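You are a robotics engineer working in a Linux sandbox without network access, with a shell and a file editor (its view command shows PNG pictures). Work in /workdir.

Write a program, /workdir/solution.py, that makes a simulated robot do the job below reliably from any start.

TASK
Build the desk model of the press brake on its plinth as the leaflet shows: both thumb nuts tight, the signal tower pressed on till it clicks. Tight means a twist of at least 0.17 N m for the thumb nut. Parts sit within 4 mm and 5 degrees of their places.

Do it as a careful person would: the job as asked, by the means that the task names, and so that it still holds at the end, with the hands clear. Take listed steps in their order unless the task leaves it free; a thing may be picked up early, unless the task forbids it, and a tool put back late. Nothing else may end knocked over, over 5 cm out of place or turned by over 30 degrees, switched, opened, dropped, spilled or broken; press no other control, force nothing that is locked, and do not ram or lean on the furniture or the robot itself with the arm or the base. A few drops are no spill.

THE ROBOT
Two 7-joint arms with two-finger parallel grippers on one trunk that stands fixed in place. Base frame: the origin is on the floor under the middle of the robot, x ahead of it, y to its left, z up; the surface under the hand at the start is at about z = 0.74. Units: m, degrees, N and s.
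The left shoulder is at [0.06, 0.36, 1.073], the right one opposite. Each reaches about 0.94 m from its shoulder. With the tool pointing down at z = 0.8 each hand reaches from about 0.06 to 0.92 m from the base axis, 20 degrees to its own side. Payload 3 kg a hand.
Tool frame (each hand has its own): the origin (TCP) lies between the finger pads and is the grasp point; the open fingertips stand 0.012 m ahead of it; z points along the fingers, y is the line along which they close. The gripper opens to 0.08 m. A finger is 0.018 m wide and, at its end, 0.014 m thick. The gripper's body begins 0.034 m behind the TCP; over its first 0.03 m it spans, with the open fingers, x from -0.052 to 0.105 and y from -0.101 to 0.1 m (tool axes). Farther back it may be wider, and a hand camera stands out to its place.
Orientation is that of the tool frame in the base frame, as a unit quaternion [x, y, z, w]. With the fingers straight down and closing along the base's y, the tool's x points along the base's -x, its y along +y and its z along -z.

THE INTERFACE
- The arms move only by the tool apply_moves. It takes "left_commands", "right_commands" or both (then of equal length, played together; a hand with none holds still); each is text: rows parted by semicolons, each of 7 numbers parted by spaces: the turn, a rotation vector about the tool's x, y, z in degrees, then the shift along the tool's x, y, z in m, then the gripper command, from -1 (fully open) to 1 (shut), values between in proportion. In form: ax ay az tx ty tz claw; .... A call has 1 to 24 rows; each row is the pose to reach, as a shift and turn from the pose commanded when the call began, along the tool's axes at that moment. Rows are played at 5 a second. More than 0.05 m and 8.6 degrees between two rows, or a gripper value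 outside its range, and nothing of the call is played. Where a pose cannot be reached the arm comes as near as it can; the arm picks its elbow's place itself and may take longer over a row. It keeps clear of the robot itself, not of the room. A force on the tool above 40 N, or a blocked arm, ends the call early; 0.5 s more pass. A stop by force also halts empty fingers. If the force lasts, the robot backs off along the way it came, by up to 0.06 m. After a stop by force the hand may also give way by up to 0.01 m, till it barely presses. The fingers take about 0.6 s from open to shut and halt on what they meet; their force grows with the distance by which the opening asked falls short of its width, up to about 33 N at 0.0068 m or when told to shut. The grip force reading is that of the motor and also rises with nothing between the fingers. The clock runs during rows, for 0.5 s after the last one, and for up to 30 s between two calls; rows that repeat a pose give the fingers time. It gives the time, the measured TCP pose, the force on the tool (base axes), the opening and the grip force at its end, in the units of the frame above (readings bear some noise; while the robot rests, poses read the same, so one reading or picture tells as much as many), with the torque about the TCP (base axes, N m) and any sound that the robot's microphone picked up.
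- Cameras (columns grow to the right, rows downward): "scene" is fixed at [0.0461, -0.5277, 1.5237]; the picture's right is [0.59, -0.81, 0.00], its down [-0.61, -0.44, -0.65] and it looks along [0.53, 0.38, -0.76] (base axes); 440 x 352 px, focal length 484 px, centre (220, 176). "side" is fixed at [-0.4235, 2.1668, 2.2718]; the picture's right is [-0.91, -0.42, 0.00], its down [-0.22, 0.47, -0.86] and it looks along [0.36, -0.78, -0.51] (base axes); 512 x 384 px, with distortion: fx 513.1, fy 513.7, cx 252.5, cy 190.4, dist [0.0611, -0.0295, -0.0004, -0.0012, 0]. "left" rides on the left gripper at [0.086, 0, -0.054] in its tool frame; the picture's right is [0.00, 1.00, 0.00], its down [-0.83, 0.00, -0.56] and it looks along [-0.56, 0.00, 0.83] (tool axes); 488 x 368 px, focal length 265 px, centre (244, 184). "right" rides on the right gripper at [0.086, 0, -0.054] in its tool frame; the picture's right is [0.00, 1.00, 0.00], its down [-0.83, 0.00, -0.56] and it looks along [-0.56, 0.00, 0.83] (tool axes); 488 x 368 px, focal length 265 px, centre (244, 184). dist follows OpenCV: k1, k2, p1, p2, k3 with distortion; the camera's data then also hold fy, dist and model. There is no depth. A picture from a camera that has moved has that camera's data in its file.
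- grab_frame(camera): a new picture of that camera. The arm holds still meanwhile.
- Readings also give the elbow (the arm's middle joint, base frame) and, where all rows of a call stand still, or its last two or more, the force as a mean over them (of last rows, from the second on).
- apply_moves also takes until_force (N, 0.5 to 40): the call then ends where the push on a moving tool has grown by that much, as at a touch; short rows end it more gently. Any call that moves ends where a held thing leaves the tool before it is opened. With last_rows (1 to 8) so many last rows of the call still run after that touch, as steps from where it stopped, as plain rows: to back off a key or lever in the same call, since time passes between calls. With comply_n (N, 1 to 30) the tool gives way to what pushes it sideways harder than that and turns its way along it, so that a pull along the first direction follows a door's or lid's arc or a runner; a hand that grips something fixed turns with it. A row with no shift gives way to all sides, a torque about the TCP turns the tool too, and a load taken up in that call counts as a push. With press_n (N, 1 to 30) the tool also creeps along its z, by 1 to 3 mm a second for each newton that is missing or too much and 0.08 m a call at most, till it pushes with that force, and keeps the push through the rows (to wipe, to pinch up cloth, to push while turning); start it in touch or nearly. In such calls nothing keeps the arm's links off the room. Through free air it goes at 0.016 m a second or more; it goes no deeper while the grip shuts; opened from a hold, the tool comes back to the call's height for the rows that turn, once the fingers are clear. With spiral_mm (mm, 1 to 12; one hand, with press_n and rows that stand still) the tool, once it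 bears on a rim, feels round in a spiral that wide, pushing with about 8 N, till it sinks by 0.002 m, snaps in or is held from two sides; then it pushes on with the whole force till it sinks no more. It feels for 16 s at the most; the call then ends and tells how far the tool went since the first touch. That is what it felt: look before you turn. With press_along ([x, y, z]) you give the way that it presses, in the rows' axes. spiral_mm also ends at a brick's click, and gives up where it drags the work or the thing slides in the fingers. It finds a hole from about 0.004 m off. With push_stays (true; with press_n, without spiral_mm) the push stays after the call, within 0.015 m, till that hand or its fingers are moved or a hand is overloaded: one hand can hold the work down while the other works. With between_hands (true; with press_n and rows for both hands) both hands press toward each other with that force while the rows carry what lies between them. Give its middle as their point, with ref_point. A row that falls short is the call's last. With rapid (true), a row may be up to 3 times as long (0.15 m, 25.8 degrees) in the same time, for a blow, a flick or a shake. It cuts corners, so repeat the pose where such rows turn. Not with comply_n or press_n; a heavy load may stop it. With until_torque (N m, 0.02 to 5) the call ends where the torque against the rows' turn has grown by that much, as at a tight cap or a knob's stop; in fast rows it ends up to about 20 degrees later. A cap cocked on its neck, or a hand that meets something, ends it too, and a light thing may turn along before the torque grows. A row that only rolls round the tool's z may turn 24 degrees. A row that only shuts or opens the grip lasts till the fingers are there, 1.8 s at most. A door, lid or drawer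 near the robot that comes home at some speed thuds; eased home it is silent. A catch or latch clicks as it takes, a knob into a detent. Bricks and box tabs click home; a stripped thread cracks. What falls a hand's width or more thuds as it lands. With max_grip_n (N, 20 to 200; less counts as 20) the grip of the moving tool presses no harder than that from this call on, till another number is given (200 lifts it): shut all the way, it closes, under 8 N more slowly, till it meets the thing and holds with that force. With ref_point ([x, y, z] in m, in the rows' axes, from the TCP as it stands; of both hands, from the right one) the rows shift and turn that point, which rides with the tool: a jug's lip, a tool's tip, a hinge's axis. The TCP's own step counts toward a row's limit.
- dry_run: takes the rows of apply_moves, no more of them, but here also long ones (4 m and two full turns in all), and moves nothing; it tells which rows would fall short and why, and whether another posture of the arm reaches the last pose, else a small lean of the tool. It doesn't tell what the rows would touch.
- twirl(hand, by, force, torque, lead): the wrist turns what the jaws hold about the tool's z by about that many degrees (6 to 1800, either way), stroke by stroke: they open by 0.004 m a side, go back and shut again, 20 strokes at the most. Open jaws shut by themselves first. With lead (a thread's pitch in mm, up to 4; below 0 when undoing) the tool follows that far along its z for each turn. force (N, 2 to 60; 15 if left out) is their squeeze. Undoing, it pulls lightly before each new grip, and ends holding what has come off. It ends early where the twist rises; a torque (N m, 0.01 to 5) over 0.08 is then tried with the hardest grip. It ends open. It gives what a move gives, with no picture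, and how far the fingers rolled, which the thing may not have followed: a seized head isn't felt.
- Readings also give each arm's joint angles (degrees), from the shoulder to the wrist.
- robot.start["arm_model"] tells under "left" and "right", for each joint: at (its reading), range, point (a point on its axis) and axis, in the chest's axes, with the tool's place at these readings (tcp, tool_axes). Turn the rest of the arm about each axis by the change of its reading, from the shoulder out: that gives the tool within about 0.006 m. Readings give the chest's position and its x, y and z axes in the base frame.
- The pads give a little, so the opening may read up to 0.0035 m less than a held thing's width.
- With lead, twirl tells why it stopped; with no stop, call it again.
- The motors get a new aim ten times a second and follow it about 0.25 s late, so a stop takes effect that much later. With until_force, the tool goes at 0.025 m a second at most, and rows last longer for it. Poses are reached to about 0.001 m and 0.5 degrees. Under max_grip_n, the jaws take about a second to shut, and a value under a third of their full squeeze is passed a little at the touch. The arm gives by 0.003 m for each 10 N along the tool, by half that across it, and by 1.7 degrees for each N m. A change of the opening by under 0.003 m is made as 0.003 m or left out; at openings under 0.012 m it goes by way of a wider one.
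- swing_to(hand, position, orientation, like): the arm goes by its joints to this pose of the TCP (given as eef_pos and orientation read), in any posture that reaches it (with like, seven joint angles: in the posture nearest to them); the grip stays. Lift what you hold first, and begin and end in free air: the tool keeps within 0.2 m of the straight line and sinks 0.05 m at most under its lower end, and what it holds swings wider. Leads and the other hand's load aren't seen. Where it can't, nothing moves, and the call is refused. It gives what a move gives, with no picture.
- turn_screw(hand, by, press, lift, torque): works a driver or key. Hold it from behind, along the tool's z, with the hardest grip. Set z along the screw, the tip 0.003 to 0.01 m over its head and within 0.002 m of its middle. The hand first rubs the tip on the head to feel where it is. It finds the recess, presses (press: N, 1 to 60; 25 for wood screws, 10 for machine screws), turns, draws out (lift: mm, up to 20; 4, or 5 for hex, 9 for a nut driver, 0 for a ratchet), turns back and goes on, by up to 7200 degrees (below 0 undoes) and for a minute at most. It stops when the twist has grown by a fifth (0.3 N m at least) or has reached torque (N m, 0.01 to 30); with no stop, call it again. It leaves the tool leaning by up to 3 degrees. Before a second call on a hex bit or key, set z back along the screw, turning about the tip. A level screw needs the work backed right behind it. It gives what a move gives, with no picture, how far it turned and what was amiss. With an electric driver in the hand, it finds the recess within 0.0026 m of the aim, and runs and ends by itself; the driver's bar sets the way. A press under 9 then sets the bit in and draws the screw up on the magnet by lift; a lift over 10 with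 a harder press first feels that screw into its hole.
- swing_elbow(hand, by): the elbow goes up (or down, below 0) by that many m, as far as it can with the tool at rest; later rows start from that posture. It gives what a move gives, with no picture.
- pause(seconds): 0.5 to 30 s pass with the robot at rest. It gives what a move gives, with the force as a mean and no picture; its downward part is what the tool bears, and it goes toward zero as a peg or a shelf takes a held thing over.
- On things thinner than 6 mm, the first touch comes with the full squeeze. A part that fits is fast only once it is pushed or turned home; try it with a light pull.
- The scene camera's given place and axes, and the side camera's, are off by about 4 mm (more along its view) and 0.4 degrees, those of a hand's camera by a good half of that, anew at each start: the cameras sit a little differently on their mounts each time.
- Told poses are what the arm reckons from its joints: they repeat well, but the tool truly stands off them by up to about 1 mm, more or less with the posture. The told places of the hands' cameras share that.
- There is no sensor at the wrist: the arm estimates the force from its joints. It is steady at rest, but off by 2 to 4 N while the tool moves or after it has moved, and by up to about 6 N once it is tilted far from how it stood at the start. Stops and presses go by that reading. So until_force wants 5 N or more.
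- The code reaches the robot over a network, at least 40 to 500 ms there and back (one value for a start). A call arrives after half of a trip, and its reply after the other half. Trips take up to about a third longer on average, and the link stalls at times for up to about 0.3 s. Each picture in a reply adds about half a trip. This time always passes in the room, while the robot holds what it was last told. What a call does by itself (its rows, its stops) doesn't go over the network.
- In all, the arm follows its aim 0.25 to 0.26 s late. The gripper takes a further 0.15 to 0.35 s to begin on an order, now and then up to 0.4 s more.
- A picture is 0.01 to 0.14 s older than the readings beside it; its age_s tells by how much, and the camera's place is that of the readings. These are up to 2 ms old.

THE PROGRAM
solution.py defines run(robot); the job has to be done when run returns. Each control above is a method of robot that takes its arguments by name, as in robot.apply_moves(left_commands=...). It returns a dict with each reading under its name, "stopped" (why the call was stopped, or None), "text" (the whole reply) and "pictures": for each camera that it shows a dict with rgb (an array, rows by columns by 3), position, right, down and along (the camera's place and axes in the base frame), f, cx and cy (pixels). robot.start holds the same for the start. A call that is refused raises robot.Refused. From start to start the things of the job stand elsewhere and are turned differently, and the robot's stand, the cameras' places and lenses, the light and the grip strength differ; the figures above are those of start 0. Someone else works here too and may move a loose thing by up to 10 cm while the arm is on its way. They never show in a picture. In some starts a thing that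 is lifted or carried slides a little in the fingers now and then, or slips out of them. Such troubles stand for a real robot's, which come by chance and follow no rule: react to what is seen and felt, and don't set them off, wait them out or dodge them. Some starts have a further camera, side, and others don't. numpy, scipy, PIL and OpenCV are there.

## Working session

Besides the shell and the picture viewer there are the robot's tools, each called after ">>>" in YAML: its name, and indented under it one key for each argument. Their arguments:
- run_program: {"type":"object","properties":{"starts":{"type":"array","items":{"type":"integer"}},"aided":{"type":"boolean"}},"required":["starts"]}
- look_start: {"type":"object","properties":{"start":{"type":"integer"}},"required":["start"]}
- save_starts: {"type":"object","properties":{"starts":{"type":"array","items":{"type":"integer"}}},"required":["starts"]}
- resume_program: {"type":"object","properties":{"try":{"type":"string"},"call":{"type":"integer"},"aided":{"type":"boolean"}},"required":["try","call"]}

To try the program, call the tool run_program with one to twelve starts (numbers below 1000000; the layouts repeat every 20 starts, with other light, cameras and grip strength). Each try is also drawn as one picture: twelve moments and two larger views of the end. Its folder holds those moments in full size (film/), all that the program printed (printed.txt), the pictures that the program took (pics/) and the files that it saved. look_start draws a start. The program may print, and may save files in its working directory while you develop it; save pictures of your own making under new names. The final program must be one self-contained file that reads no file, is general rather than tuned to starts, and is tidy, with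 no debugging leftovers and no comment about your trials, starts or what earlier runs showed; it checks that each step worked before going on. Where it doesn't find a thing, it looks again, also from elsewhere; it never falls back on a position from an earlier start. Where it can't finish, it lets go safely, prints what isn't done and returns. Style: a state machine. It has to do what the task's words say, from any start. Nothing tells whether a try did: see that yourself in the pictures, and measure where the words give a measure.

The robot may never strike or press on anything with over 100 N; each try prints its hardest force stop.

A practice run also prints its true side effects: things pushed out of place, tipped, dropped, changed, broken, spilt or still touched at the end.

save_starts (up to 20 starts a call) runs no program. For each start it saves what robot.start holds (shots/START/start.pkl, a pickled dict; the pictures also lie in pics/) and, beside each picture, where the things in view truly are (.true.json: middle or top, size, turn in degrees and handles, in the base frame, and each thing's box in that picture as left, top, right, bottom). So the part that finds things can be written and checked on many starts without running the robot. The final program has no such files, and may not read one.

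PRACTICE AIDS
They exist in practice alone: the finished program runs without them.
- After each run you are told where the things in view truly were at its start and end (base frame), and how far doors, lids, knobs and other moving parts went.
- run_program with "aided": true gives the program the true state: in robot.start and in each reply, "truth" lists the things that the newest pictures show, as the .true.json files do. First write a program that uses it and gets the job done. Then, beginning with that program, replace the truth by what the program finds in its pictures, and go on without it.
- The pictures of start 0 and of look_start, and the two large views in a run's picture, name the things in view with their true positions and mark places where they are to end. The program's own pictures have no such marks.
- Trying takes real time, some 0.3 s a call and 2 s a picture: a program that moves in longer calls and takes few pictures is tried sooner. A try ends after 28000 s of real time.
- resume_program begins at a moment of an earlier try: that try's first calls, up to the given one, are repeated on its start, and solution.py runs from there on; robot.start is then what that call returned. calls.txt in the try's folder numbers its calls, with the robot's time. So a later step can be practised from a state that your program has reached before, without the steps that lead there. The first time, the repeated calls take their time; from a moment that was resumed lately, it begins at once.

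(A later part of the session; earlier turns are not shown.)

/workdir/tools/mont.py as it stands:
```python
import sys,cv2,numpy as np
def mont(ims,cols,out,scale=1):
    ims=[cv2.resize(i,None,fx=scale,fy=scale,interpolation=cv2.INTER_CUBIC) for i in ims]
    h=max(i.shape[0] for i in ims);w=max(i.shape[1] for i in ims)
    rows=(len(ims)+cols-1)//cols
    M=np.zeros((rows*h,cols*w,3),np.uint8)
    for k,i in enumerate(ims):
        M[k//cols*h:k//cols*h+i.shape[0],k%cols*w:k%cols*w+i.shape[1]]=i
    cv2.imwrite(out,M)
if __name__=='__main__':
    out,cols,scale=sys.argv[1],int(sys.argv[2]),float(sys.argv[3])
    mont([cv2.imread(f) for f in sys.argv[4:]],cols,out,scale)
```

```bash
cd /workdir; P=runs/027_start235/pics; python tools/mont.py /tmp/m235.png 4 0.9 $P/{204,213,215,217,222,225,233,235,237,241,244,253,256,258,260}_left.png; cat src/d_arm.py
```

```text
# ---------------------------------------------------------------- the arms

DOWN = turn("y", 180)
LENS = pose((0.086, 0, -0.054)) @ turn("y", -34.2) @ turn("z", 90)
FULL_OPENING = 0.08
FINGERTIP = 0.012
RELEASE_ROOM = 6 * MM
UPPER_ARM, FOREARM = 0.327, 0.393


def tool(position, yaw=0.0, pitch=0.0):
    """Fingers down, the camera toward the robot at yaw 0; pitch swings the fingers away from the camera."""
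    return pose(position) @ turn("z", yaw) @ turn("y", -pitch) @ DOWN


def backed(target, distance):
    return target @ shift(z=-distance)


def withdrawn(target, distance):
    """The pose as nearly above the target as the fingers get without a move along the line on which they close."""
    return pose(distance * unit(UP - target[2, 1] * target[:3, 1])) @ target


def looking(target, distance, yaw, pitch):
    """The tool pose whose camera has the target a little above the middle of its picture."""
    result = tool((0, 0, 0), yaw, pitch)
    return pose(target - apply(result @ LENS, [0, -0.12 * distance, distance])) @ result


class Arm:
    """One arm. Its poses are true ones: what the joints tell, put right by the bias that the camera found."""

    def __init__(self, robot, side):
        self.robot, self.side = robot, side
        self.sign = 1 if side == "left" else -1
        self.shoulder = np.add(robot.start["chest position"], robot.start["arm_model"][side]["point"][0])
        self.other = None
        self.reply = robot.start
        self.bias = np.zeros(3)
        self.mount = np.eye(4)
        self.woods = []
        self.sounds = ""
        self.commanded = self.told
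        self.asked_opening = FULL_OPENING
        self.rest = tool((0.6, 0.39 * self.sign, 1.24))

    def read(self, name):
        return self.reply[f"{self.side}_{name}"]

    @property
    def told(self):
        return pose(self.read("eef_pos"), Rotation.from_quat(self.read("orientation")).as_matrix())

    @property
    def pose(self):
        return pose(self.bias) @ self.told

    @property
    def aim(self):
        return pose(self.bias) @ self.commanded

    @property
    def at_rest(self):
        return gap(self.aim, self.rest)[0] < 0.02

    def joints(self, target):
        """The elbow, standing as high as it can, the wrist, and the direction from the wrist to the tool's axis."""
        knuckle, axis, elbow = apply(target, [0, 0, -0.207]), target[:3, 2], self.shoulder
        for _ in range(2):
            outward = unit(knuckle - elbow - (knuckle - elbow) @ axis * axis)
            line = knuckle - 0.088 * outward - self.shoulder
            length, along = np.linalg.norm(line), unit(line)
            ahead = np.clip((length ** 2 + UPPER_ARM ** 2 - FOREARM ** 2) / (2 * length), -UPPER_ARM, UPPER_ARM)
            elbow = self.shoulder + ahead * along + np.sqrt(UPPER_ARM ** 2 - ahead ** 2) * unit(UP - along[2] * along)
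        return elbow, self.shoulder + line, outward

    def bulk(self, target, opening):
        """Middles and half sizes, in the tool's frame, of boxes round the fingers (six), hand, wrist and forearm."""
        half = opening / 2 / MM
        boxes = [(-10, 10, side * (half + inner), side * (half + outer), back, front) for side in (1, -1)
                 for inner, outer, back, front in ((0, 14, -6, 12), (9, 20, -16, -6), (10, 25.5, -37, -16))]
        ends = np.reshape(boxes + HAND, (-1, 3, 2)) * MM
        elbow, wrist, outward = self.joints(target)
        joints = wrist + np.vstack([np.outer([-0.06, 0.06], np.cross(target[:3, 2], outward)),
                                    np.outer([0.25, 0.5, 0.75], elbow - wrist)])
        return (np.vstack([ends.mean(2), apply(inverse(target), joints)]),
                np.vstack([np.ptp(ends, axis=2) / 2, np.full((2, 3), 0.05), np.full((3, 3), 0.06)]))

    def hull(self, target, opening, margin=0.0):
        """Points all over the outside of those boxes, in the base frame."""
        middles, halves = self.bulk(target, opening)
        return apply(target, np.vstack(middles[:, None] + (halves[:, None] + margin) * BOX_LATTICE))

    @property
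    def cloud(self):
        return self.hull(self.aim, FULL_OPENING, 0.015)

    def strain(self, target):
        """How near a pose is to the end of the arm's length or of its last joint's turn: 1 is at the end."""
        _, wrist, outward = self.joints(target)
        roll = np.degrees(np.arctan2(-outward @ target[:3, 1], -outward @ target[:3, 0]))
        stretch = np.linalg.norm(wrist - self.shoulder)
        straight = unit(wrist - self.shoulder) @ target[:3, 2]
        return max((stretch - 0.61) / 0.1, (abs(wrap(roll + 45 * self.sign)) - 110) / 45, (straight - 0.6) / 0.3, 0)

    def highest(self, target, height):
        """The pose straight above the target that is as near to the height as the arm reaches."""
        above = (raised(target, rise) for rise in np.arange(height - target[2, 3], 0, -0.01))
        return next((top for top in above if self.strain(top) <= 1), target)

    def twist(self, target):
        """The tool's yaw, counted the way round that the last joint can go."""
        x, y = target[:2, 3] - self.shoulder[:2]
        middle = np.degrees(np.arctan2(y, x)) - 45 * self.sign
        return middle + wrap(heading(target @ DOWN) - middle)

    def path(self, start, goal, step, degrees=7.5):
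        """Evenly spaced poses along a straight line, without the start."""
        ends = []
        for end in (start, goal):
            twist = self.twist(end)
            ends.append(np.r_[offset(end @ DOWN @ turn("z", -twist)), np.radians(twist)])
        change = ends[1] - ends[0]
        count = max(np.linalg.norm(change[:3]) / step, np.degrees(np.linalg.norm(change[3:])) / degrees, 1)
        between = np.linspace(ends[0], ends[1], int(np.ceil(count)) + 1)[1:]
        return [nudge(values) @ turn("z", np.degrees(values[6])) @ DOWN for values in between]

    def rows(self, poses):
        claw = 1 - 2 * self.asked_opening / FULL_OPENING
        changes = np.array([offset(inverse(self.aim) @ target) for target in poses])
        changes[:, 5] = np.unwrap(changes[:, 5])
        text = "; ".join(" ".join(f"{value:.5f}" for value in (*np.degrees(change[3:]), *change[:3], claw))
                         for change in changes)
        return {f"{self.side}_commands": text}

    def go(self, *goals, step=0.04, hold=0, **options):
        """Moves through the goals. Tells whether the tool went all the way."""
        poses = [self.aim]
        for goal in goals:
            poses += self.path(poses[-1], goal, step)
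        poses = poses[1:] + poses[-1:] * hold
        return all(self.play(poses[first:first + 24], **options) for first in range(0, len(poses), 24))

    def play(self, poses, **options):
        self.reply = self.robot.apply_moves(**self.rows(poses), **options)
        self.sounds += str(self.reply.get("heard", ""))
        self.commanded = pose(-self.bias) @ poses[-1]
        distance, angle = gap(self.commanded, self.told)
        arrived = not self.reply["stopped"] and distance < 4 * MM and angle < 3
        weight = 0.25 if arrived and "press_n" not in options else 1.0
        self.commanded = self.commanded @ nudge(weight * offset(inverse(self.commanded) @ self.told))
        return arrived

    def sweep(self, *goals, step=0.04):
        """A long move through free air. The elbow, which sags sideways over such moves, is raised after it."""
        arrived = self.go(*goals, step=step, hold=3)
        sideways = unit(np.cross(self.joints(self.aim)[1] - self.shoulder, UP))
        if abs((self.read("elbow") - self.shoulder) @ sideways) > 0.03:
            self.reply = self.robot.swing_elbow(hand=self.side, by=0.1)
            self.go(self.aim, hold=1)
        return arrived

    def roll(self, degrees, position, rate=23.0, **options):
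        """Turns the tool about its own axis on its way to a position close by. Tells whether it went all the way."""
        shares = np.linspace(0, 1, int(abs(degrees) / rate) + 2)[1:]
        return self.play([pose(share * (position - self.aim[:3, 3])) @ self.aim @ turn("z", share * degrees)
                          for share in shares], **options)

    def roll_room(self):
        """How far the last joint can turn the tool back (below 0) and on."""
        return np.array([-140, 140]) + self.sign * (self.read("joint angles")[6] + 45)

    def set_opening(self, opening):
        self.asked_opening = min(opening, FULL_OPENING)
        self.go(hold=2)

    def loosen(self, width):
        self.set_opening(max(self.read("opening"), width) + RELEASE_ROOM)

    def holds(self, width):
        return max(1.2 * MM, width - 3.6 * MM) < self.read("opening") < width + 2.2 * MM

    def look(self):
        picture = self.robot.grab_frame(camera=self.side)["pictures"][self.side]
        return View(picture, self, self.other)
```

View /tmp/m235.png

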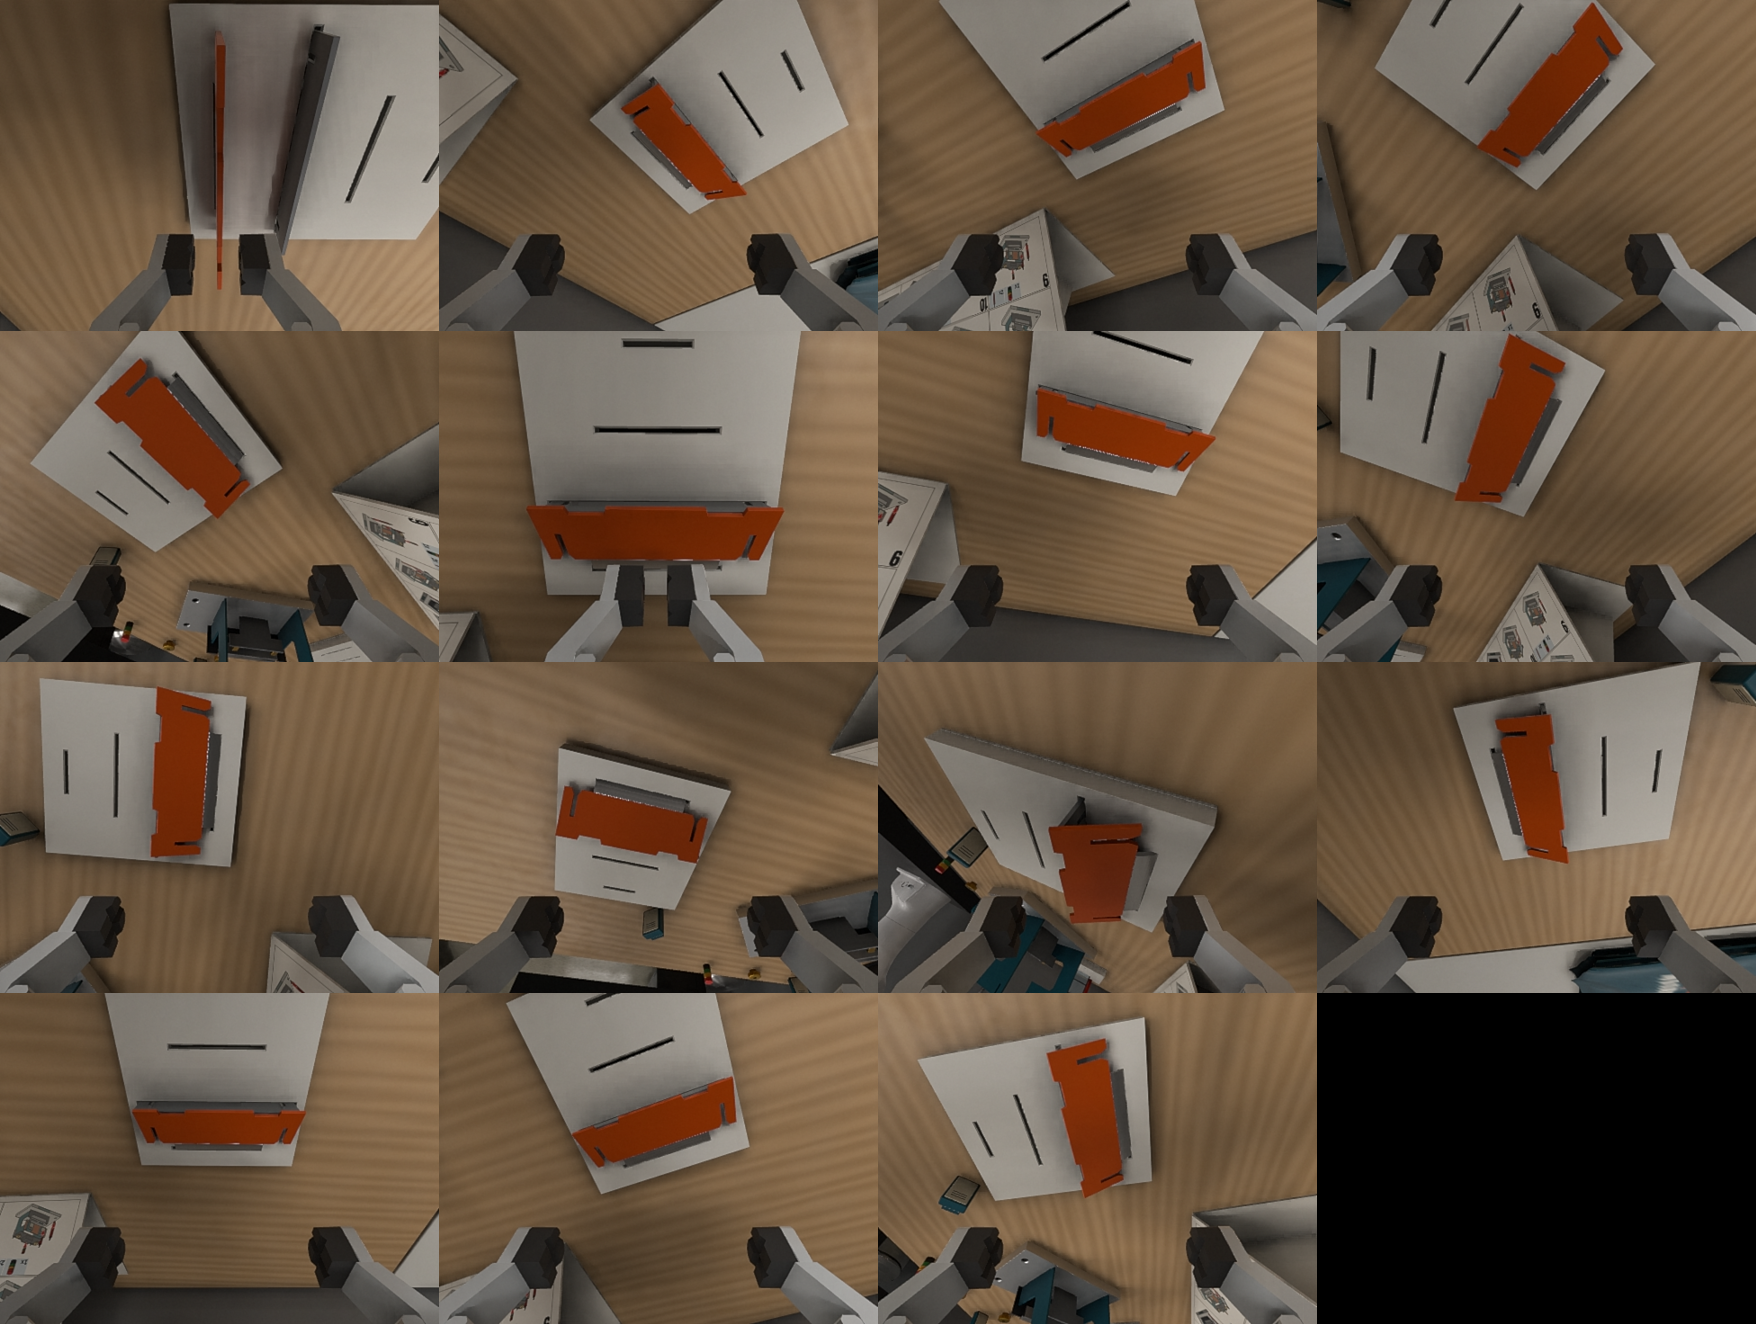

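```bash
cd /workdir; awk '{printf "%s:%s:%s ", $1,$2,substr($4,1,1)} NR%14==0{print ""}' runs/027_start224/calls.txt | sed -n 7,52p; ls runs/027_start224/pics | grep png | sed 's/.png//;s/_left/L/;s/_right/R/' | tr '\n' ' '
```

```text
85:180.0:a 86:181.8:a 87:185.4:a 88:185.5:g 89:185.7:g 90:187.6:a 91:188.8:a 92:192.3:a 93:193.5:a 94:195.1:a 95:195.1:g 96:195.3:g 97:198.8:a 98:203.9:a 
99:204.0:g 100:206.7:a 101:208.1:a 102:210.2:a 103:211.7:a 104:213.3:a 105:219.5:a 106:221.2:a 107:221.3:g 108:225.2:a 109:225.2:g 110:227.5:a 111:227.6:g 112:231.4:a 
113:232.6:s 114:233.6:a 115:233.7:g 116:255.3:a 117:255.4:g 118:259.7:a 119:259.8:g 120:263.6:a 121:263.7:g 122:266.4:a 123:266.4:g 124:270.5:a 125:270.6:g 126:280.5:a 
127:281.3:a 128:281.3:g 129:285.2:a 130:285.3:g 131:288.0:a 132:288.0:g 133:292.1:a 134:292.2:g 135:315.6:a 136:316.5:s 137:317.4:a 138:317.5:g 139:330.0:a 140:330.9:s 
141:331.9:a 142:331.9:g 143:337.4:a 144:339.4:a 145:340.8:a 146:342.9:a 147:348.3:a 148:349.1:a 149:353.6:a 150:355.8:a 151:356.6:a 152:356.6:g 153:356.8:g 154:359.8:a 
155:361.1:a 156:362.5:a 157:365.9:a 158:370.8:a 159:376.0:a 160:380.9:a 161:380.9:g 162:381.1:g 163:383.4:a 164:384.8:a 165:386.9:a 166:388.5:a 167:388.5:g 168:388.7:g 
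169:390.4:a 170:391.7:a 171:393.3:a 172:394.7:a 173:394.8:g 174:394.9:g 175:397.0:a 176:398.4:a 177:400.0:a 178:401.4:a 179:401.4:g 180:401.6:g 181:403.4:a 182:404.5:a 
183:406.1:a 184:407.6:a 185:407.7:g 186:407.9:g 187:409.6:a 188:410.7:a 189:412.3:a 190:413.6:a 191:413.7:g 192:413.9:g 193:415.6:a 194:416.8:a 195:418.3:a 196:419.6:a 
197:419.7:g 198:419.9:g 199:421.5:a 200:422.7:a 201:424.2:a 202:425.6:a 203:425.6:g 204:425.8:g 205:427.6:a 206:429.0:a 207:430.5:a 208:431.9:a 209:431.9:g 210:432.1:g 
211:433.9:a 212:435.1:a 213:436.8:a 214:438.3:a 215:438.4:g 216:438.5:g 217:440.2:a 218:441.4:a 219:442.9:a 220:444.2:a 221:444.3:g 222:444.5:g 223:446.1:a 224:447.3:a 
225:448.7:a 226:450.1:a 227:450.2:g 228:450.3:g 229:452.0:a 230:453.2:a 231:455.0:a 232:456.5:a 233:456.6:g 234:456.8:g 235:458.5:a 236:459.8:a 237:461.8:a 238:463.3:a 
239:463.4:g 240:463.5:g 241:465.4:a 242:466.8:a 243:468.6:a 244:470.0:a 245:470.0:g 246:470.2:g 247:471.9:a 248:473.3:a 249:474.8:a 250:476.2:a 251:476.3:g 252:476.4:g 
253:478.1:a 254:479.4:a 255:480.9:a 256:482.3:a 257:483.2:a 258:486.8:a 259:490.6:a 260:496.4:a 261:497.1:a 262:497.2:g 263:497.4:g 264:498.9:a 265:500.4:a 266:501.8:a 
267:503.3:a 268:508.7:a 269:509.5:a 270:521.0:a 271:521.1:g 272:523.8:a 273:525.3:a 274:527.5:a 275:531.1:a 276:535.0:a 277:535.0:g 278:535.2:g 279:537.5:a 280:538.9:a 
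281:541.0:a 282:542.3:a 283:542.4:g 284:542.5:g 285:544.2:a 286:545.6:a 287:547.0:a 288:548.4:a 289:548.5:g 290:548.6:g 291:550.3:a 292:551.7:a 293:553.3:a 294:554.7:a 
295:554.7:g 296:554.9:g 297:556.7:a 298:557.8:a 299:559.2:a 300:560.6:a 301:560.6:g 302:560.8:g 303:562.7:a 304:564.1:a 305:565.7:a 306:567.0:a 307:567.1:g 308:567.3:g 
309:569.0:a 310:570.2:a 311:571.8:a 312:573.2:a 313:573.2:g 314:573.4:g 315:575.2:a 316:576.3:a 317:577.9:a 318:579.2:a 319:579.3:g 320:579.5:g 321:581.3:a 322:582.6:a 
323:584.1:a 324:585.4:a 325:585.5:g 326:585.7:g 327:587.4:a 328:588.8:a 329:590.3:a 330:591.6:a 331:591.7:g 332:591.8:g 333:593.5:a 334:594.9:a 335:596.5:a 336:597.9:a 
337:597.9:g 338:598.1:g 339:600.0:a 340:601.7:a 341:603.1:a 342:604.3:a 343:604.4:g 344:604.5:g 345:606.3:a 346:607.4:a 347:608.9:a 348:610.2:a 349:610.3:g 350:610.4:g 
351:612.2:a 352:613.5:a 353:615.0:a 354:616.4:a 355:616.5:g 356:616.6:g 357:618.6:a 358:619.9:a 359:621.4:a 360:622.6:a 361:622.8:g 362:622.9:g 363:624.6:a 364:626.0:a 
365:627.5:a 366:628.9:a 367:629.0:g 368:629.1:g 369:631.0:a 370:632.7:a 371:634.2:a 372:635.4:a 373:636.2:a 374:639.7:a 375:643.5:a 376:649.3:a 377:650.0:a 378:650.1:g 
379:650.3:g 380:651.8:a 381:653.5:a 382:654.8:a 383:656.4:a 384:661.8:a 385:662.5:a 386:673.9:a 387:674.0:g 388:685.5:a 389:685.6:g 390:688.3:a 391:689.8:a 392:692.0:a 
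393:695.6:a 394:700.5:a 395:700.6:g 396:700.7:g 397:703.0:a 398:704.1:a 399:707.5:a 400:709.5:a 401:709.6:g 402:709.7:g 403:711.5:a 404:712.6:a 405:716.1:a 406:718.0:a 
407:718.1:g 408:718.2:g 409:719.9:a 410:721.1:a 411:724.6:a 412:726.8:a 413:726.8:g 414:727.0:g 415:728.7:a 416:729.8:a 417:733.4:a 418:735.6:a 419:735.6:g 420:735.8:g 
421:737.5:a 422:738.7:a 423:742.2:a 424:744.1:a 425:744.2:g 426:744.4:g 427:746.0:a 428:747.2:a 429:750.5:a 430:752.7:a 431:752.8:g 432:752.9:g 433:754.6:a 434:756.0:a 
435:759.6:a 436:761.8:a 437:761.9:g 438:762.0:g 439:763.8:a 440:764.9:a 441:768.5:a 442:770.6:a 443:770.7:g 444:770.9:g 445:772.6:a 446:773.8:a 447:777.4:a 448:779.5:a 
449:779.6:g 450:779.7:g 451:781.5:a 452:782.6:a 453:786.2:a 454:788.4:a 455:788.4:g 456:788.6:g 457:790.2:a 458:791.4:a 459:794.8:a 460:797.0:a 461:797.1:g 462:797.3:g 
463:799.0:a 464:800.1:a 465:803.5:a 466:805.4:a 467:805.5:g 468:805.7:g 469:807.4:a 470:808.6:a 471:812.0:a 472:813.9:a 473:814.0:g 474:814.2:g 475:815.8:a 476:817.2:a 
477:820.6:a 478:822.6:a 479:822.7:g 480:822.8:g 481:824.5:a 482:825.7:a 483:829.1:a 484:831.2:a 485:831.3:g 486:831.5:g 487:833.2:a 488:834.6:a 489:837.9:a 490:839.9:a 
491:840.9:a 492:846.3:a 493:850.1:a 494:855.9:a 495:857.1:a 496:857.1:g 497:857.3:g 498:858.8:a 499:861.6:a 500:862.7:a 501:864.3:a 502:869.7:a 503:870.8:a 504:883.2:a 
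505:883.3:g 506:895.2:a 507:895.2:g 508:897.8:a 509:899.1:a 510:901.3:a 511:904.7:a 512:908.6:a 513:908.6:g 514:908.8:g 515:910.9:a 516:912.3:a 517:915.8:a 518:917.8:a 
519:917.8:g 520:918.0:g 521:919.7:a 522:921.0:a 523:924.5:a 524:926.7:a 525:926.8:g 526:926.9:g 527:928.5:a 528:929.9:a 529:933.3:a 530:935.3:a 531:935.4:g 532:935.5:g 
533:937.2:a 534:938.5:a 535:942.0:a 536:944.1:a 537:944.2:g 538:944.4:g 539:946.1:a 540:947.2:a 541:951.0:a 542:952.3:a 543:953.9:a 544:954.0:g 545:954.1:g 546:957.8:a 
547:971.7:a 548:977.1:a 549:977.2:g 550:979.7:a 551:981.1:a 552:983.2:a 553:985.2:a 554:989.9:a 555:989.9:g 556:990.1:g 557:992.5:a 558:994.3:a 559:995.8:a 560:997.1:a 
561:997.2:g 562:997.3:g 563:999.5:a 564:1000.8:a 565:1003.8:a 566:1005.7:a 567:1005.8:g 568:1005.9:g 569:1008.1:a 570:1009.5:a 571:1011.3:a 572:1012.9:a 573:1012.9:g 574:1013.1:g 
575:1015.0:a 576:1016.4:a 577:1018.0:a 578:1019.3:a 579:1019.4:g 580:1019.5:g 581:1021.2:a 582:1022.6:a 583:1024.8:a 584:1026.4:a 585:1026.4:g 586:1026.6:g 587:1028.7:a 588:1030.1:a 
589:1033.2:a 590:1035.1:a 591:1035.2:g 592:1035.4:g 593:1037.2:a 594:1038.4:a 595:1040.7:a 596:1042.5:a 597:1042.5:g 598:1042.7:g 599:1044.4:a 600:1045.8:a 601:1048.2:a 602:1049.9:a 
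603:1050.0:g 604:1050.1:g 605:1051.8:a 606:1053.0:a 607:1055.3:a 608:1057.1:a 609:1057.1:g 610:1057.3:g 611:1059.0:a 612:1060.2:a 613:1063.0:a 614:1064.7:a 615:1064.8:g 616:1064.9:g 
617:1066.6:a 618:1068.0:a 619:1070.5:a 620:1072.2:a 621:1072.3:g 622:1072.5:g 623:1074.1:a 624:1075.3:a 625:1077.7:a 626:1079.5:a 627:1079.5:g 628:1079.7:g 629:1081.4:a 630:1082.6:a 
631:1085.0:a 632:1086.8:a 633:1086.8:g 634:1087.0:g 635:1088.7:a 636:1090.0:a 637:1092.6:a 638:1094.4:a 639:1094.5:g 640:1094.6:g 641:1096.5:a 642:1097.6:a 643:1100.1:a 644:1101.9:a 
645:1102.0:g 646:1102.1:g 647:1103.8:a 648:1104.9:a 649:1107.5:a 650:1109.3:a 651:1110.3:a 652:1114.0:a 653:1116.0:a 654:1117.0:s 655:1118.0:a 656:1123.5:a 657:1123.5:g 658:1123.7:g 
659:1125.4:a 660:1127.8:a 661:1129.3:a 662:1130.9:a 663:1136.0:a 664:1148.6:a 665:1148.7:g 666:1151.4:a 667:1152.8:a 668:1154.2:a 669:1155.7:a 670:1160.5:a 671:1164.7:a 672:1164.8:g 
673:1168.7:a 674:1169.5:s 675:1170.5:a 676:1170.5:g 677:1172.8:a 678:1173.7:s 679:1174.6:a 680:1174.7:g 681:1178.5:a 682:1179.5:s 683:1180.5:a 684:1180.6:g 685:1190.1:a 686:1191.2:a 
687:1191.3:g 688:1195.4:a 689:1195.4:g 690:1197.7:a 691:1197.8:g 692:1201.7:a 693:1202.8:s 694:1203.7:a 695:1203.8:g 696:1213.5:a 697:1214.2:a 698:1215.1:s 699:1216.1:a 700:1216.1:g 
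701:1219.6:a 702:1219.7:g 703:1223.7:a 704:1223.8:g 705:1226.7:a 706:1227.5:s 707:1228.5:a 708:1228.5:g 709:1263.9:a 710:1265.7:a 000L 000R 000_scene 000_side 005L 007L 010L 012L 016R 018R 021R 023R 028L 033L 037L 042L 047L 053R 055R 058R 063R 068R 074L 085L 086R 093L 094R 101L 110L 111R 117L 118R 122L 132L 134L 136L 141L 144L 146L 148L 150L 153L 156L 159L 161L 163L 168L 172L 184L 185R 194R 195L 200R 201L 206R 207L 213R 214L 219R 220L 225R 226L 232R 233L 238R 239L 244R 245L 250R 251L 257R 258L 263R 264L 269R 270L 275R 276L 282R 283L 288R 289L 300R 301L 310R 316R 317L 322R 323L 328R 330L 335R 336L 341R 342L 347R 348L 353R 354L 360R 361L 366R 367L 372R 373L 378R 379L 384R 385L 391R 392L 397R 398L 403R 404L 409R 410L 421R 422L 430R 433R 439R 440L 445R 446L 451R 452L 458R 459L 464R 465L 470R 471L 476R 477L 482R 483L 489R 490L 495R 496L 501R 502L 507R 508L 514R 515L 520R 521L 526R 527L 532R 533L 544R 545L 553R 556R 562R 563L 568R 569L 574R 575L 580R 581L 587R 588L 594R 595L 599L 605L 606R 612L 613R 618L 619R 624L 625R 630L 631R 636L 637R 642L 643R 648L 649R 655L 656R 661L 662R 667L 668R 673L 674R 679L 680R 685L 686R 691L 692R 697L 698R 710L 711R 718L 726R 730R 734R 738R 741R 743R 745R 749R 754R 756R 758R 763R 
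```

```bash
cd /workdir; cat src/b_models.py src/e_bench.py
```

```text
# ---------------------------------------------------------------- the kit (sizes in mm)

TABLE_Z = 0.74
MODEL_HEIGHT = 0.19
HAND = [(-21, 21, -102, 102, -70, -35), (-32, 32, -104, 104, -125, -70), (-54, -20, -19, 19, -82, -41),
        (66, 106, -22, 22, -80, -34), (20, 80, -8, 8, -95, -55), (-62, 62, -62, 62, -260, -105)]


class Kind:
    """One sort of thing. Its z is up when it is in place, and the fingers close along its y.

    symmetry: the turn about z after which it looks the same (0: any turn)
    grips: x and z of each grasp point, the width between the fingers there and their turn, if any; the best first
    travel: how far above its place it may first touch the model
    leeway: how far above its place it may stop without having landed on an edge
    bypass: where, from its place, it comes down to get past a neighbour
    """

    def __init__(self, name, prisms, symmetry=360, grips=(), travel=15, leeway=4, bypass=None):
        self.name, self.prisms, self.symmetry, self.turns = name, prisms, symmetry, symmetry > 0
        self.grips, self.travel, self.leeway = grips, travel * MM, leeway * MM
        self.bypass = np.array(bypass or (0, 0, travel)) * MM
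        self.corners = np.vstack([prism.corners for prism in prisms])
        self.middle = (self.corners.min(0) + self.corners.max(0)) / 2
        self.extent = np.ptp(self.corners, axis=0)
        self.size = np.linalg.norm(self.extent)
        spacing = max(6 * MM, self.size / 40)
        self.cloud = np.vstack([self.corners] + [prism.edges(np.ones(3), spacing)[0] for prism in prisms]
                               + [prism.faces(2 * spacing)[0] for prism in prisms])
        faces = [prism.faces(max(2 * MM, self.size / 40)) for prism in prisms]
        self.patches, self.normals = map(np.vstack, zip(*faces))
        self.colours = [prism.colour for prism, (points, _) in zip(prisms, faces) for _ in points]

    def alike(self, frame):
        """The poses in which it looks the same as in this one."""
        return [frame @ turn("z", degrees) for degrees in range(0, 360, self.symmetry or 15)]

    def on_table(self, frame):
        return raised(frame, -self.elevation(frame))

    def elevation(self, frame):
        return apply(frame, self.corners)[:, 2].min() - TABLE_Z


def plate(outline, colour):
    return Prism("y", -1.5, 1.5, outline, colour=colour)


def drum(radius, low, high, colour, bore=0.0, x=0.0):
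    return Prism("z", low, high, *[circle(r, x) for r in (radius, bore) if r], colour=colour)


def tab(half):
    return [(half - 2, -15), (half, -12), (half, 0)]


def notch(depth):
    return [(57, 0), (60, 6), (60, depth), (64, depth), (64, 6), (67, 0), (74, 0)]


def slot(x, y, half_x=2.2, half_y=2.2):
    return rectangle(x - half_x, x + half_x, y - half_y, y + half_y)


PLINTH = Kind("plinth", [Prism(
    "z", -18, 0, rectangle(-106, 106, -60, 60), slot(16, -32, half_x=40.7), slot(16, 10, half_x=20.7),
    slot(-46, 16, half_y=30.7), slot(78, 16, half_y=30.7), circle(5.6, -90, -40), circle(5.6, -90, 36),
    colour="light")])
PLATE_RACK = Kind("rack of plates", [Prism(
    "z", -18, -1, rectangle(-84, 84, -72, 122), slot(0, -50, half_x=20.7), slot(0, 0, half_x=40.7),
    slot(0, 50, half_x=74.7), slot(0, 100, half_x=46.7), colour="light")])
FRAME_RACK = Kind("rack of frames", [Prism(
    "z", -18, -1, rectangle(-120, 60, -62, 62), slot(-96, 0, half_y=30.7), slot(-46, 0, half_y=30.7),
    slot(0, 0, half_y=30.7), circle(5.6, 42, -32), circle(5.6, 42, 32), colour="light")])
BOARDS = (PLINTH, PLATE_RACK, FRAME_RACK)
LEAFLET = Kind("leaflet", [Prism("x", -210, 210, [(0, 0), (148, 257), (175, 0)], colour="light")])

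GAUGE = Kind("back gauge", [
    plate(mirrored(tab(19.7) + [(25.9, 0), (25.9, 30.3), (43.9, 30.3), (43.9, 48)]), "grey"),
    block(-36, -28, -14.4, -1.5, 42.8, 47.4, "yellow"), block(28, 36, -14.4, -1.5, 42.8, 47.4, "yellow")],
    grips=[(0, 36, 3), (0, 44, 3), (14, 44, 3), (-14, 44, 3)])
BED = Kind("bed", [
    plate(mirrored(tab(39.7) + [(69.9, 0), (69.9, 44), (52.2, 44), (50.3, 41), (50.3, 36)]), "grey")],
    symmetry=180, grips=[(0, 27, 3), (0, 33, 3), (35, 32, 3), (-35, 32, 3), (61, 39, 3), (-61, 39, 3)])
DIE = Kind("die", [
    Prism("x", -50, 50, mirrored([(1.85, 8), (1.85, 1.5), (2.85, 0), (7, 0), (7, 16), (3.5, 16), (0.01, 12)]),
          colour="grey")], symmetry=180, grips=[(0, 14.5, 14), (25, 14.5, 14), (-25, 14.5, 14)], travel=16)
FRAME = Kind("side frame", [
    plate([(-22, -15), (34, -15), (36, -12), (36, 0), (46, 0), (46, 120), (37.2, 120), (36, 117), (36, 104),
           (32, 104), (32, 117), (30.8, 120), (-38.8, 120), (-40, 117), (-40, 98), (-44, 98), (-44, 117),
           (-45.2, 120), (-52, 120), (-52, 80), (4, 80), (10, 74), (10, 36), (4, 30), (-39, 30), (-39, 0),
           (-24, 0), (-24, -12)], "teal"),
    drum(2.9, 120, 130, "grey")], grips=[(17, 107, 3), (17, 114, 3), (-17, 107, 3), (-22, 114, 3)], bypass=(3, 0, 44))
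TIE_BAR = Kind("tie bar", [plate(mirrored(notch(22) + [(74, 37.3)]), "grey")],
               symmetry=180, grips=[(0, 31, 3), (35, 33, 3), (-35, 33, 3)], travel=38)
RAM = Kind("ram", [
    plate(mirrored(notch(28) + [(74, 49.8), (53, 49.8), (51.5, 45), (30.5, 45), (29, 49.8)]), "red"),
    plate(rectangle(-46, 46, -14, 0), "grey")],
    symmetry=180, grips=[(0, 38, 3), (0, 45, 3), (35, 41, 3), (-35, 41, 3)], travel=50)
HOUSING = Kind("drive housing", [
    Prism("y", -10.1, 3.2, mirrored([(12.6, 0), (14.1, 1), (14.1, 40.9)]), colour="teal"),
    block(-12.3, 12.3, -10.4, -10.1, 2.9, 38.3, "cream"),
    Prism("x", -9.8, 9.8, [(3.2, 36.4), (7.5, 36.4), (7.5, 24.6), (10.4, 24.6), (10.4, 39.1), (3.2, 39.1)],
          colour="teal")], grips=[(0, 35, 20.7), (0, 35, 29.4, 90)], travel=18, leeway=3, bypass=(0, -2, 43))
COVER = Kind("top cover", [
    Prism("z", 0, 3, rectangle(-74, 74, -24, 24), circle(3.6, -62), circle(3.6, 62), colour="dark"),
    block(-23.5, 23.5, -16.9, 16.9, 3, 19.5, "dark"), drum(2.8, 19.5, 29, "grey")],
    symmetry=180, grips=[(0, 18, 34), (0, 18, 47, 90)], travel=10)
NUT = Kind("thumb nut", [drum(6.8, 0, 6.1, "yellow"), drum(11.6, 6.1, 13.3, "yellow", bore=2.4)],
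           symmetry=0, grips=[(0, 15, 24)], travel=7, leeway=10)
TOWER = Kind("signal tower", [
    drum(6.8, 0, 9.5, "dark"), drum(6.8, 9.5, 16.6, "green"), drum(6.8, 16.6, 24, "yellow"), drum(6.8, 24, 31, "red")],
    symmetry=0, grips=[(0, 22, 14), (0, 29, 14)], travel=10, leeway=5)
POST = Kind("fence post", [drum(4.6, -13.5, 0, "red"), drum(6.7, 0, 77, "red"), drum(2.8, 77, 91, "red")],
            symmetry=0, grips=[(0, 93, 6)], leeway=8)
PANEL = Kind("fence panel", [
    Prism("y", -1.5, 1.5, rectangle(-30, 30, 0, 76), rectangle(-26, 26, 4, 36.5), rectangle(-26, 26, 39.5, 72),
          colour="dark"),
    drum(8, 67.3, 76, "dark", bore=3.5, x=-38), drum(8, 67.3, 76, "dark", bore=3.5, x=38)],
    symmetry=180, grips=[(21, 80, 3), (-21, 80, 3), (41, 81.5, 16, -7), (-41, 81.5, 16, -7)], travel=81)

# The turns from upright in which a dropped part can come to rest.
FALLS = {
    GAUGE: [("x", 78), ("x", -90)], BED: [("x", 90)], TIE_BAR: [("x", 90)], RAM: [("x", 90)], PANEL: [("x", 85)],
    FRAME: [("x", 89), ("x", -89)], DIE: [("x", 90), ("x", 180)], COVER: [("x", 113), ("x", 146)],
    HOUSING: [("x", 90), ("x", -82), ("y", 90), ("y", -90), ("x", 180)],
    NUT: [("y", 51), ("y", 90), ("y", 180)], TOWER: [("y", 90), ("y", 180)], POST: [("y", 90)]}

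# Low grips by which a plate in the plinth serves as its handle.
HANDLES = {BED: [(0, 16, 3), (30, 16, 3), (-30, 16, 3), (55, 17, 3), (-55, 17, 3)], GAUGE: [(0, 20, 3), (0, 28, 3)]}


class Thing:
    """A thing and where it is believed to be (None: not known).

    seat: its place in the plinth's frame; bearers: the things that it is set on
    rack, berth: the rack that it comes in and its place there
    """

    def __init__(self, kind, seat=None, bearers=(), rack=None, berth=None):
        self.kind, self.seat, self.bearers, self.rack, self.berth = kind, seat, list(bearers), rack, berth
        self.pose = None
        self.fitted = self.fastened = False

    @property
    def middle(self):
        return apply(self.pose, self.kind.middle)

    @property
    def cloud(self):
        return apply(self.pose, self.kind.cloud)

    @property
    def fallen(self):
        return not (self.rack or self.fitted) and (self.berth is not None or lean(self.pose) > 5)


def place(x, y, z, degrees=0):
    return shift(x * MM, y * MM, z * MM) @ turn("z", degrees)


def make_kit():
    """The plinth, the two racks, the leaflet, and the parts of each of the leaflet's steps."""
    plinth, plates, frames = Thing(PLINTH, seat=np.eye(4)), Thing(PLATE_RACK), Thing(FRAME_RACK)
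    gauge = Thing(GAUGE, place(16, 10, 0), [plinth], plates, place(0, -50, 0))
    bed = Thing(BED, place(16, -32, 0), [plinth], plates, place(0, 0, 0))
    die = Thing(DIE, place(16, -32, 28), [bed])
    sides = [Thing(FRAME, place(x, 10, 0, 90), [plinth], frames, place(berth, -6, 0, 90))
             for x, berth in ((-46, -96), (78, -46))]
    ram = Thing(RAM, place(16, -32, 70), sides, plates, place(0, 100, -1))
    tie_bar = Thing(TIE_BAR, place(16, 44, 82), sides, plates, place(0, 50, -15))
    housings = [Thing(HOUSING, place(x, -37.6, 78.5), [ram]) for x in (-25, 57)]
    cover = Thing(COVER, place(16, 10, 120), sides)
    nuts = [Thing(NUT, place(x, 10, 123), [cover] + sides) for x in (-46, 78)]
    tower = Thing(TOWER, place(16, 10, 139.5), [cover])
    posts = [Thing(POST, place(-90, y, 0), [plinth], frames, place(42, berth, -1))
             for y, berth in ((36, -32), (-40, 32))]
    panel = Thing(PANEL, place(-90, -2, 10.3, 90), posts, frames, place(0, 0, -15, 90))
    steps = [[gauge, bed], [die], sides, [ram, tie_bar], housings, [cover], nuts, [*posts, tower], [panel]]
    return plinth, [plates, frames], Thing(LEAFLET), steps
# ---------------------------------------------------------------- what stands on the table

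LEAST_MATCH = 0.22
GOOD_MATCH = 0.33


class Bench:
    """Everything on the table, as far as the cameras have found it."""

    def __init__(self):
        self.plinth, self.racks, self.leaflet, self.steps = make_kit()
        self.parts = [part for step in self.steps for part in step]
        self.things = [self.plinth, *self.racks, self.leaflet, *self.parts]
        self.table = None

    @property
    def model(self):
        return self.group(self.plinth)

    def group(self, thing):
        """The thing and the parts that stand in it."""
        return [thing] + [part for part in self.parts if (self.plinth if part.fitted else part.rack) is thing]

    def obstacles(self, *without):
        return np.vstack([np.zeros((0, 3))]
                         + [thing.cloud for thing in self.things if thing.pose is not None and thing not in without])

    def outlook(self, part):
        """The obstacles as they will stand when it is the part's turn."""
        earlier = self.parts[:self.parts.index(part)]
        return np.vstack([self.obstacles(part, *earlier)]
                         + [apply(self.plinth.pose @ other.seat, other.kind.cloud) for other in earlier])

    def is_on_table(self, point):
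        return ((self.table[0] < point[:2]) & (point[:2] < self.table[1])).all()

    def put(self, thing, frame):
        thing.pose = frame
        for part in self.group(thing)[1:]:
            part.pose = None if frame is None else frame @ (part.seat if part.fitted else part.berth)

    def match(self, things, views):
        """How well the views bear the things out where they are believed to be, from 0 to 1."""
        return edge_match(things, views, self.things) * colour_match(things, views, self.things)

    def sighting(self, thing, views, frame, bounds, pivot):
        """The match and the pose of the thing as the views show it, starting from the frame."""
        self.put(thing, frame)
        align(self.group(thing), views, self.things, bounds, pivot)
        return self.match(self.group(thing), views), thing.pose

    def standing(self, thing, views, before):
        """Sightings of a thing that stands on the table, turned about as it was before if that is known."""
        kind, chart = thing.kind, Chart(views, self.things)
        resting = kind.on_table(pose(-kind.middle))
        self.put(thing, resting)
        yaws = range(-120, -59, 4) if kind is LEAFLET else range(0, kind.symmetry or 1, 8)
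        doubt = {PLINTH: 180, PLATE_RACK: 90, FRAME_RACK: 90, HOUSING: 45}.get(kind, 360)
        if before is not None:
            yaws, doubt = heading(before) + np.arange(-64, 65, 8), 360
        length, width, _ = np.ptp(thing.cloud, axis=0) / MM
        bounds = slack(7 + length / 10, 7 + width / 10, yaw=min(25, 1.5 / kind.size))
        for guess, yaw in itertools.product(chart.guesses(self.group(thing), yaws, self.table), range(0, 360, doubt)):
            pivot = guess @ turn("z", yaw)
            yield self.sighting(thing, views, pivot @ resting, bounds, pivot)
        if before is not None:
            yield self.sighting(thing, views, before, slack(12, 12, yaw=12), before)

    def astray(self, part, views, before):
        """Sightings of a part that may lie anyhow, near where it was before if that is known."""
        kind, hunt = part.kind, Hunt(part.kind, views, self.things, self.table)
        area = self.table if before is None else np.clip(before[:2, 3] + [[-0.2], [0.2]], *self.table)
        for frame in hunt.likeliest(area):
            middle, standing = frame @ pose(kind.middle), part.berth is None and kind.elevation(frame) < 3 * MM
            if standing and lean(frame) < 8:
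                frame = kind.on_table(pose(middle[:3, 3]) @ turn("z", heading(frame)) @ pose(-kind.middle))
                yield self.sighting(part, views, frame, slack(2, 2, yaw=3), frame)
            else:
                score, frame = self.sighting(part, views, frame, slack(1, 1, 1, 1.5, 1.5, 1.5), middle)
                spin = 0 if kind.turns else np.degrees(np.arctan2(frame[2, 1], frame[2, 0]))
                yield score, frame @ turn("z", spin)

    def search(self, thing, views, sightings, least=LEAST_MATCH):
        """Looks for the thing afresh and takes the best of its sightings. Tells whether it was found."""
        before = thing.pose
        self.put(thing, None)
        self.put(thing, max([(least, None), *sightings(thing, views, before)], key=itemgetter(0))[1])
        return thing.pose is not None

    def recognise(self, thing, views):
        """Looks for the thing near where it is believed to be. Tells whether it was found."""
        before, middle = thing.pose, thing.middle
        turns = thing.kind.turns or abs(before[2, 2]) < 0.9
        score, found = self.sighting(thing, views, before, slack(24, 24, yaw=20 * turns), pose(middle))
        if score > GOOD_MATCH and np.linalg.norm(thing.middle - middle) < 0.02 and gap(before, found)[1] < 16:
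            return True
        self.put(thing, before)
        return False

    def locate_model(self, own, witness):
        """Fits the model to the working hand's view, and the other hand's view to the model."""
        self.put(self.plinth, PLINTH.on_table(self.plinth.pose))
        align(self.model, [own, witness], self.things, slack(10, 10, yaw=5))
        if self.match(self.model, [own, witness]) < GOOD_MATCH:
            return False
        places = []
        for view in (witness, own):
            align(self.model, [view], self.things, slack(1.5, 1.5, 0.8, yaw=0.5))
            places.append(self.plinth.pose)
        witness.told_camera = places[1] @ inverse(places[0]) @ witness.told_camera
        return True

    def locate_seat(self, part, views):
        """The part's place, shifted with the play of the parts that are to bear it."""
        nominal, changes = self.plinth.pose @ part.seat, []
        for bearer in part.bearers:
            if bearer is not self.plinth:
                align([bearer], views, self.things, slack(0.6, 0.6, roll=0.6, pitch=0.6 * (bearer.kind is POST)))
            changes.append(offset(inverse(nominal) @ bearer.pose @ inverse(bearer.seat) @ part.seat))
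        return nominal @ nudge(np.mean(changes, 0) * (1, 1, 0, 0, 0, 1))

    def check_hold(self, part, views, tool_pose, pinched):
        """Finds how the part sits between the fingers. It may have slid down or, less likely, tipped or swivelled."""
        gripped, turns = part.pose, part.kind.turns
        tip, swivel = (8, 12) if pinched and turns else (0.5, 20 if part.kind is PANEL else 0.5 * turns)
        plumb = tool(tool_pose[:3, 3], heading(tool_pose @ DOWN))
        align([part], views, self.things, slack(0.8, 0.8, 25, min(tip, 2), 0.6, min(swivel, 2)), plumb)
        slid, score = part.pose, self.match([part], views)
        part.pose = gripped
        align([part], views, self.things, slack(14, 0.8, 28, tip, 25, swivel), tool_pose)
        align([part], views, self.things, slack(3, 0.5, 3, 0.3, 4, 0.3 * turns), tool_pose)
        if self.match([part], views) < score * (1.08 if turns else 1.25):
            part.pose = slid

    def find_at_seat(self, part, views):
        """Finds how the part sits in or near its place on the model. Tells whether it is seen there."""
        seat, turns = self.plinth.pose @ part.seat, part.kind.turns
        part.pose = seat
        align([part], views, self.things, slack(1.2, 1.2, 0.8, 1, 1, turns))
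        near, score = part.pose, self.match([part], views)
        part.pose = seat
        align([part], views, self.things, slack(10, 10, 14, 10, 10, 10 * turns))
        if self.match([part], views) < score * 1.15:
            part.pose = near
        return self.match([part], views) > GOOD_MATCH

    def is_seated(self, part):
        misses = np.linalg.norm(apply(part.pose - self.plinth.pose @ part.seat, part.kind.corners), axis=1)
        return misses.mean() < 3.5 * MM and misses.max() < 5.5 * MM
```

```bash
cd /workdir; P=runs/027_start224/pics; python tools/mont.py /tmp/m224.png 4 0.9 $P/{122,132,150,153,156,161,168,172,184}_left.png $P/185_right.png $P/194_right.png $P/195_left.png $P/310_right.png $P/316_right.png $P/317_left.png $P/433_right.png
```

```text
(no output)
```

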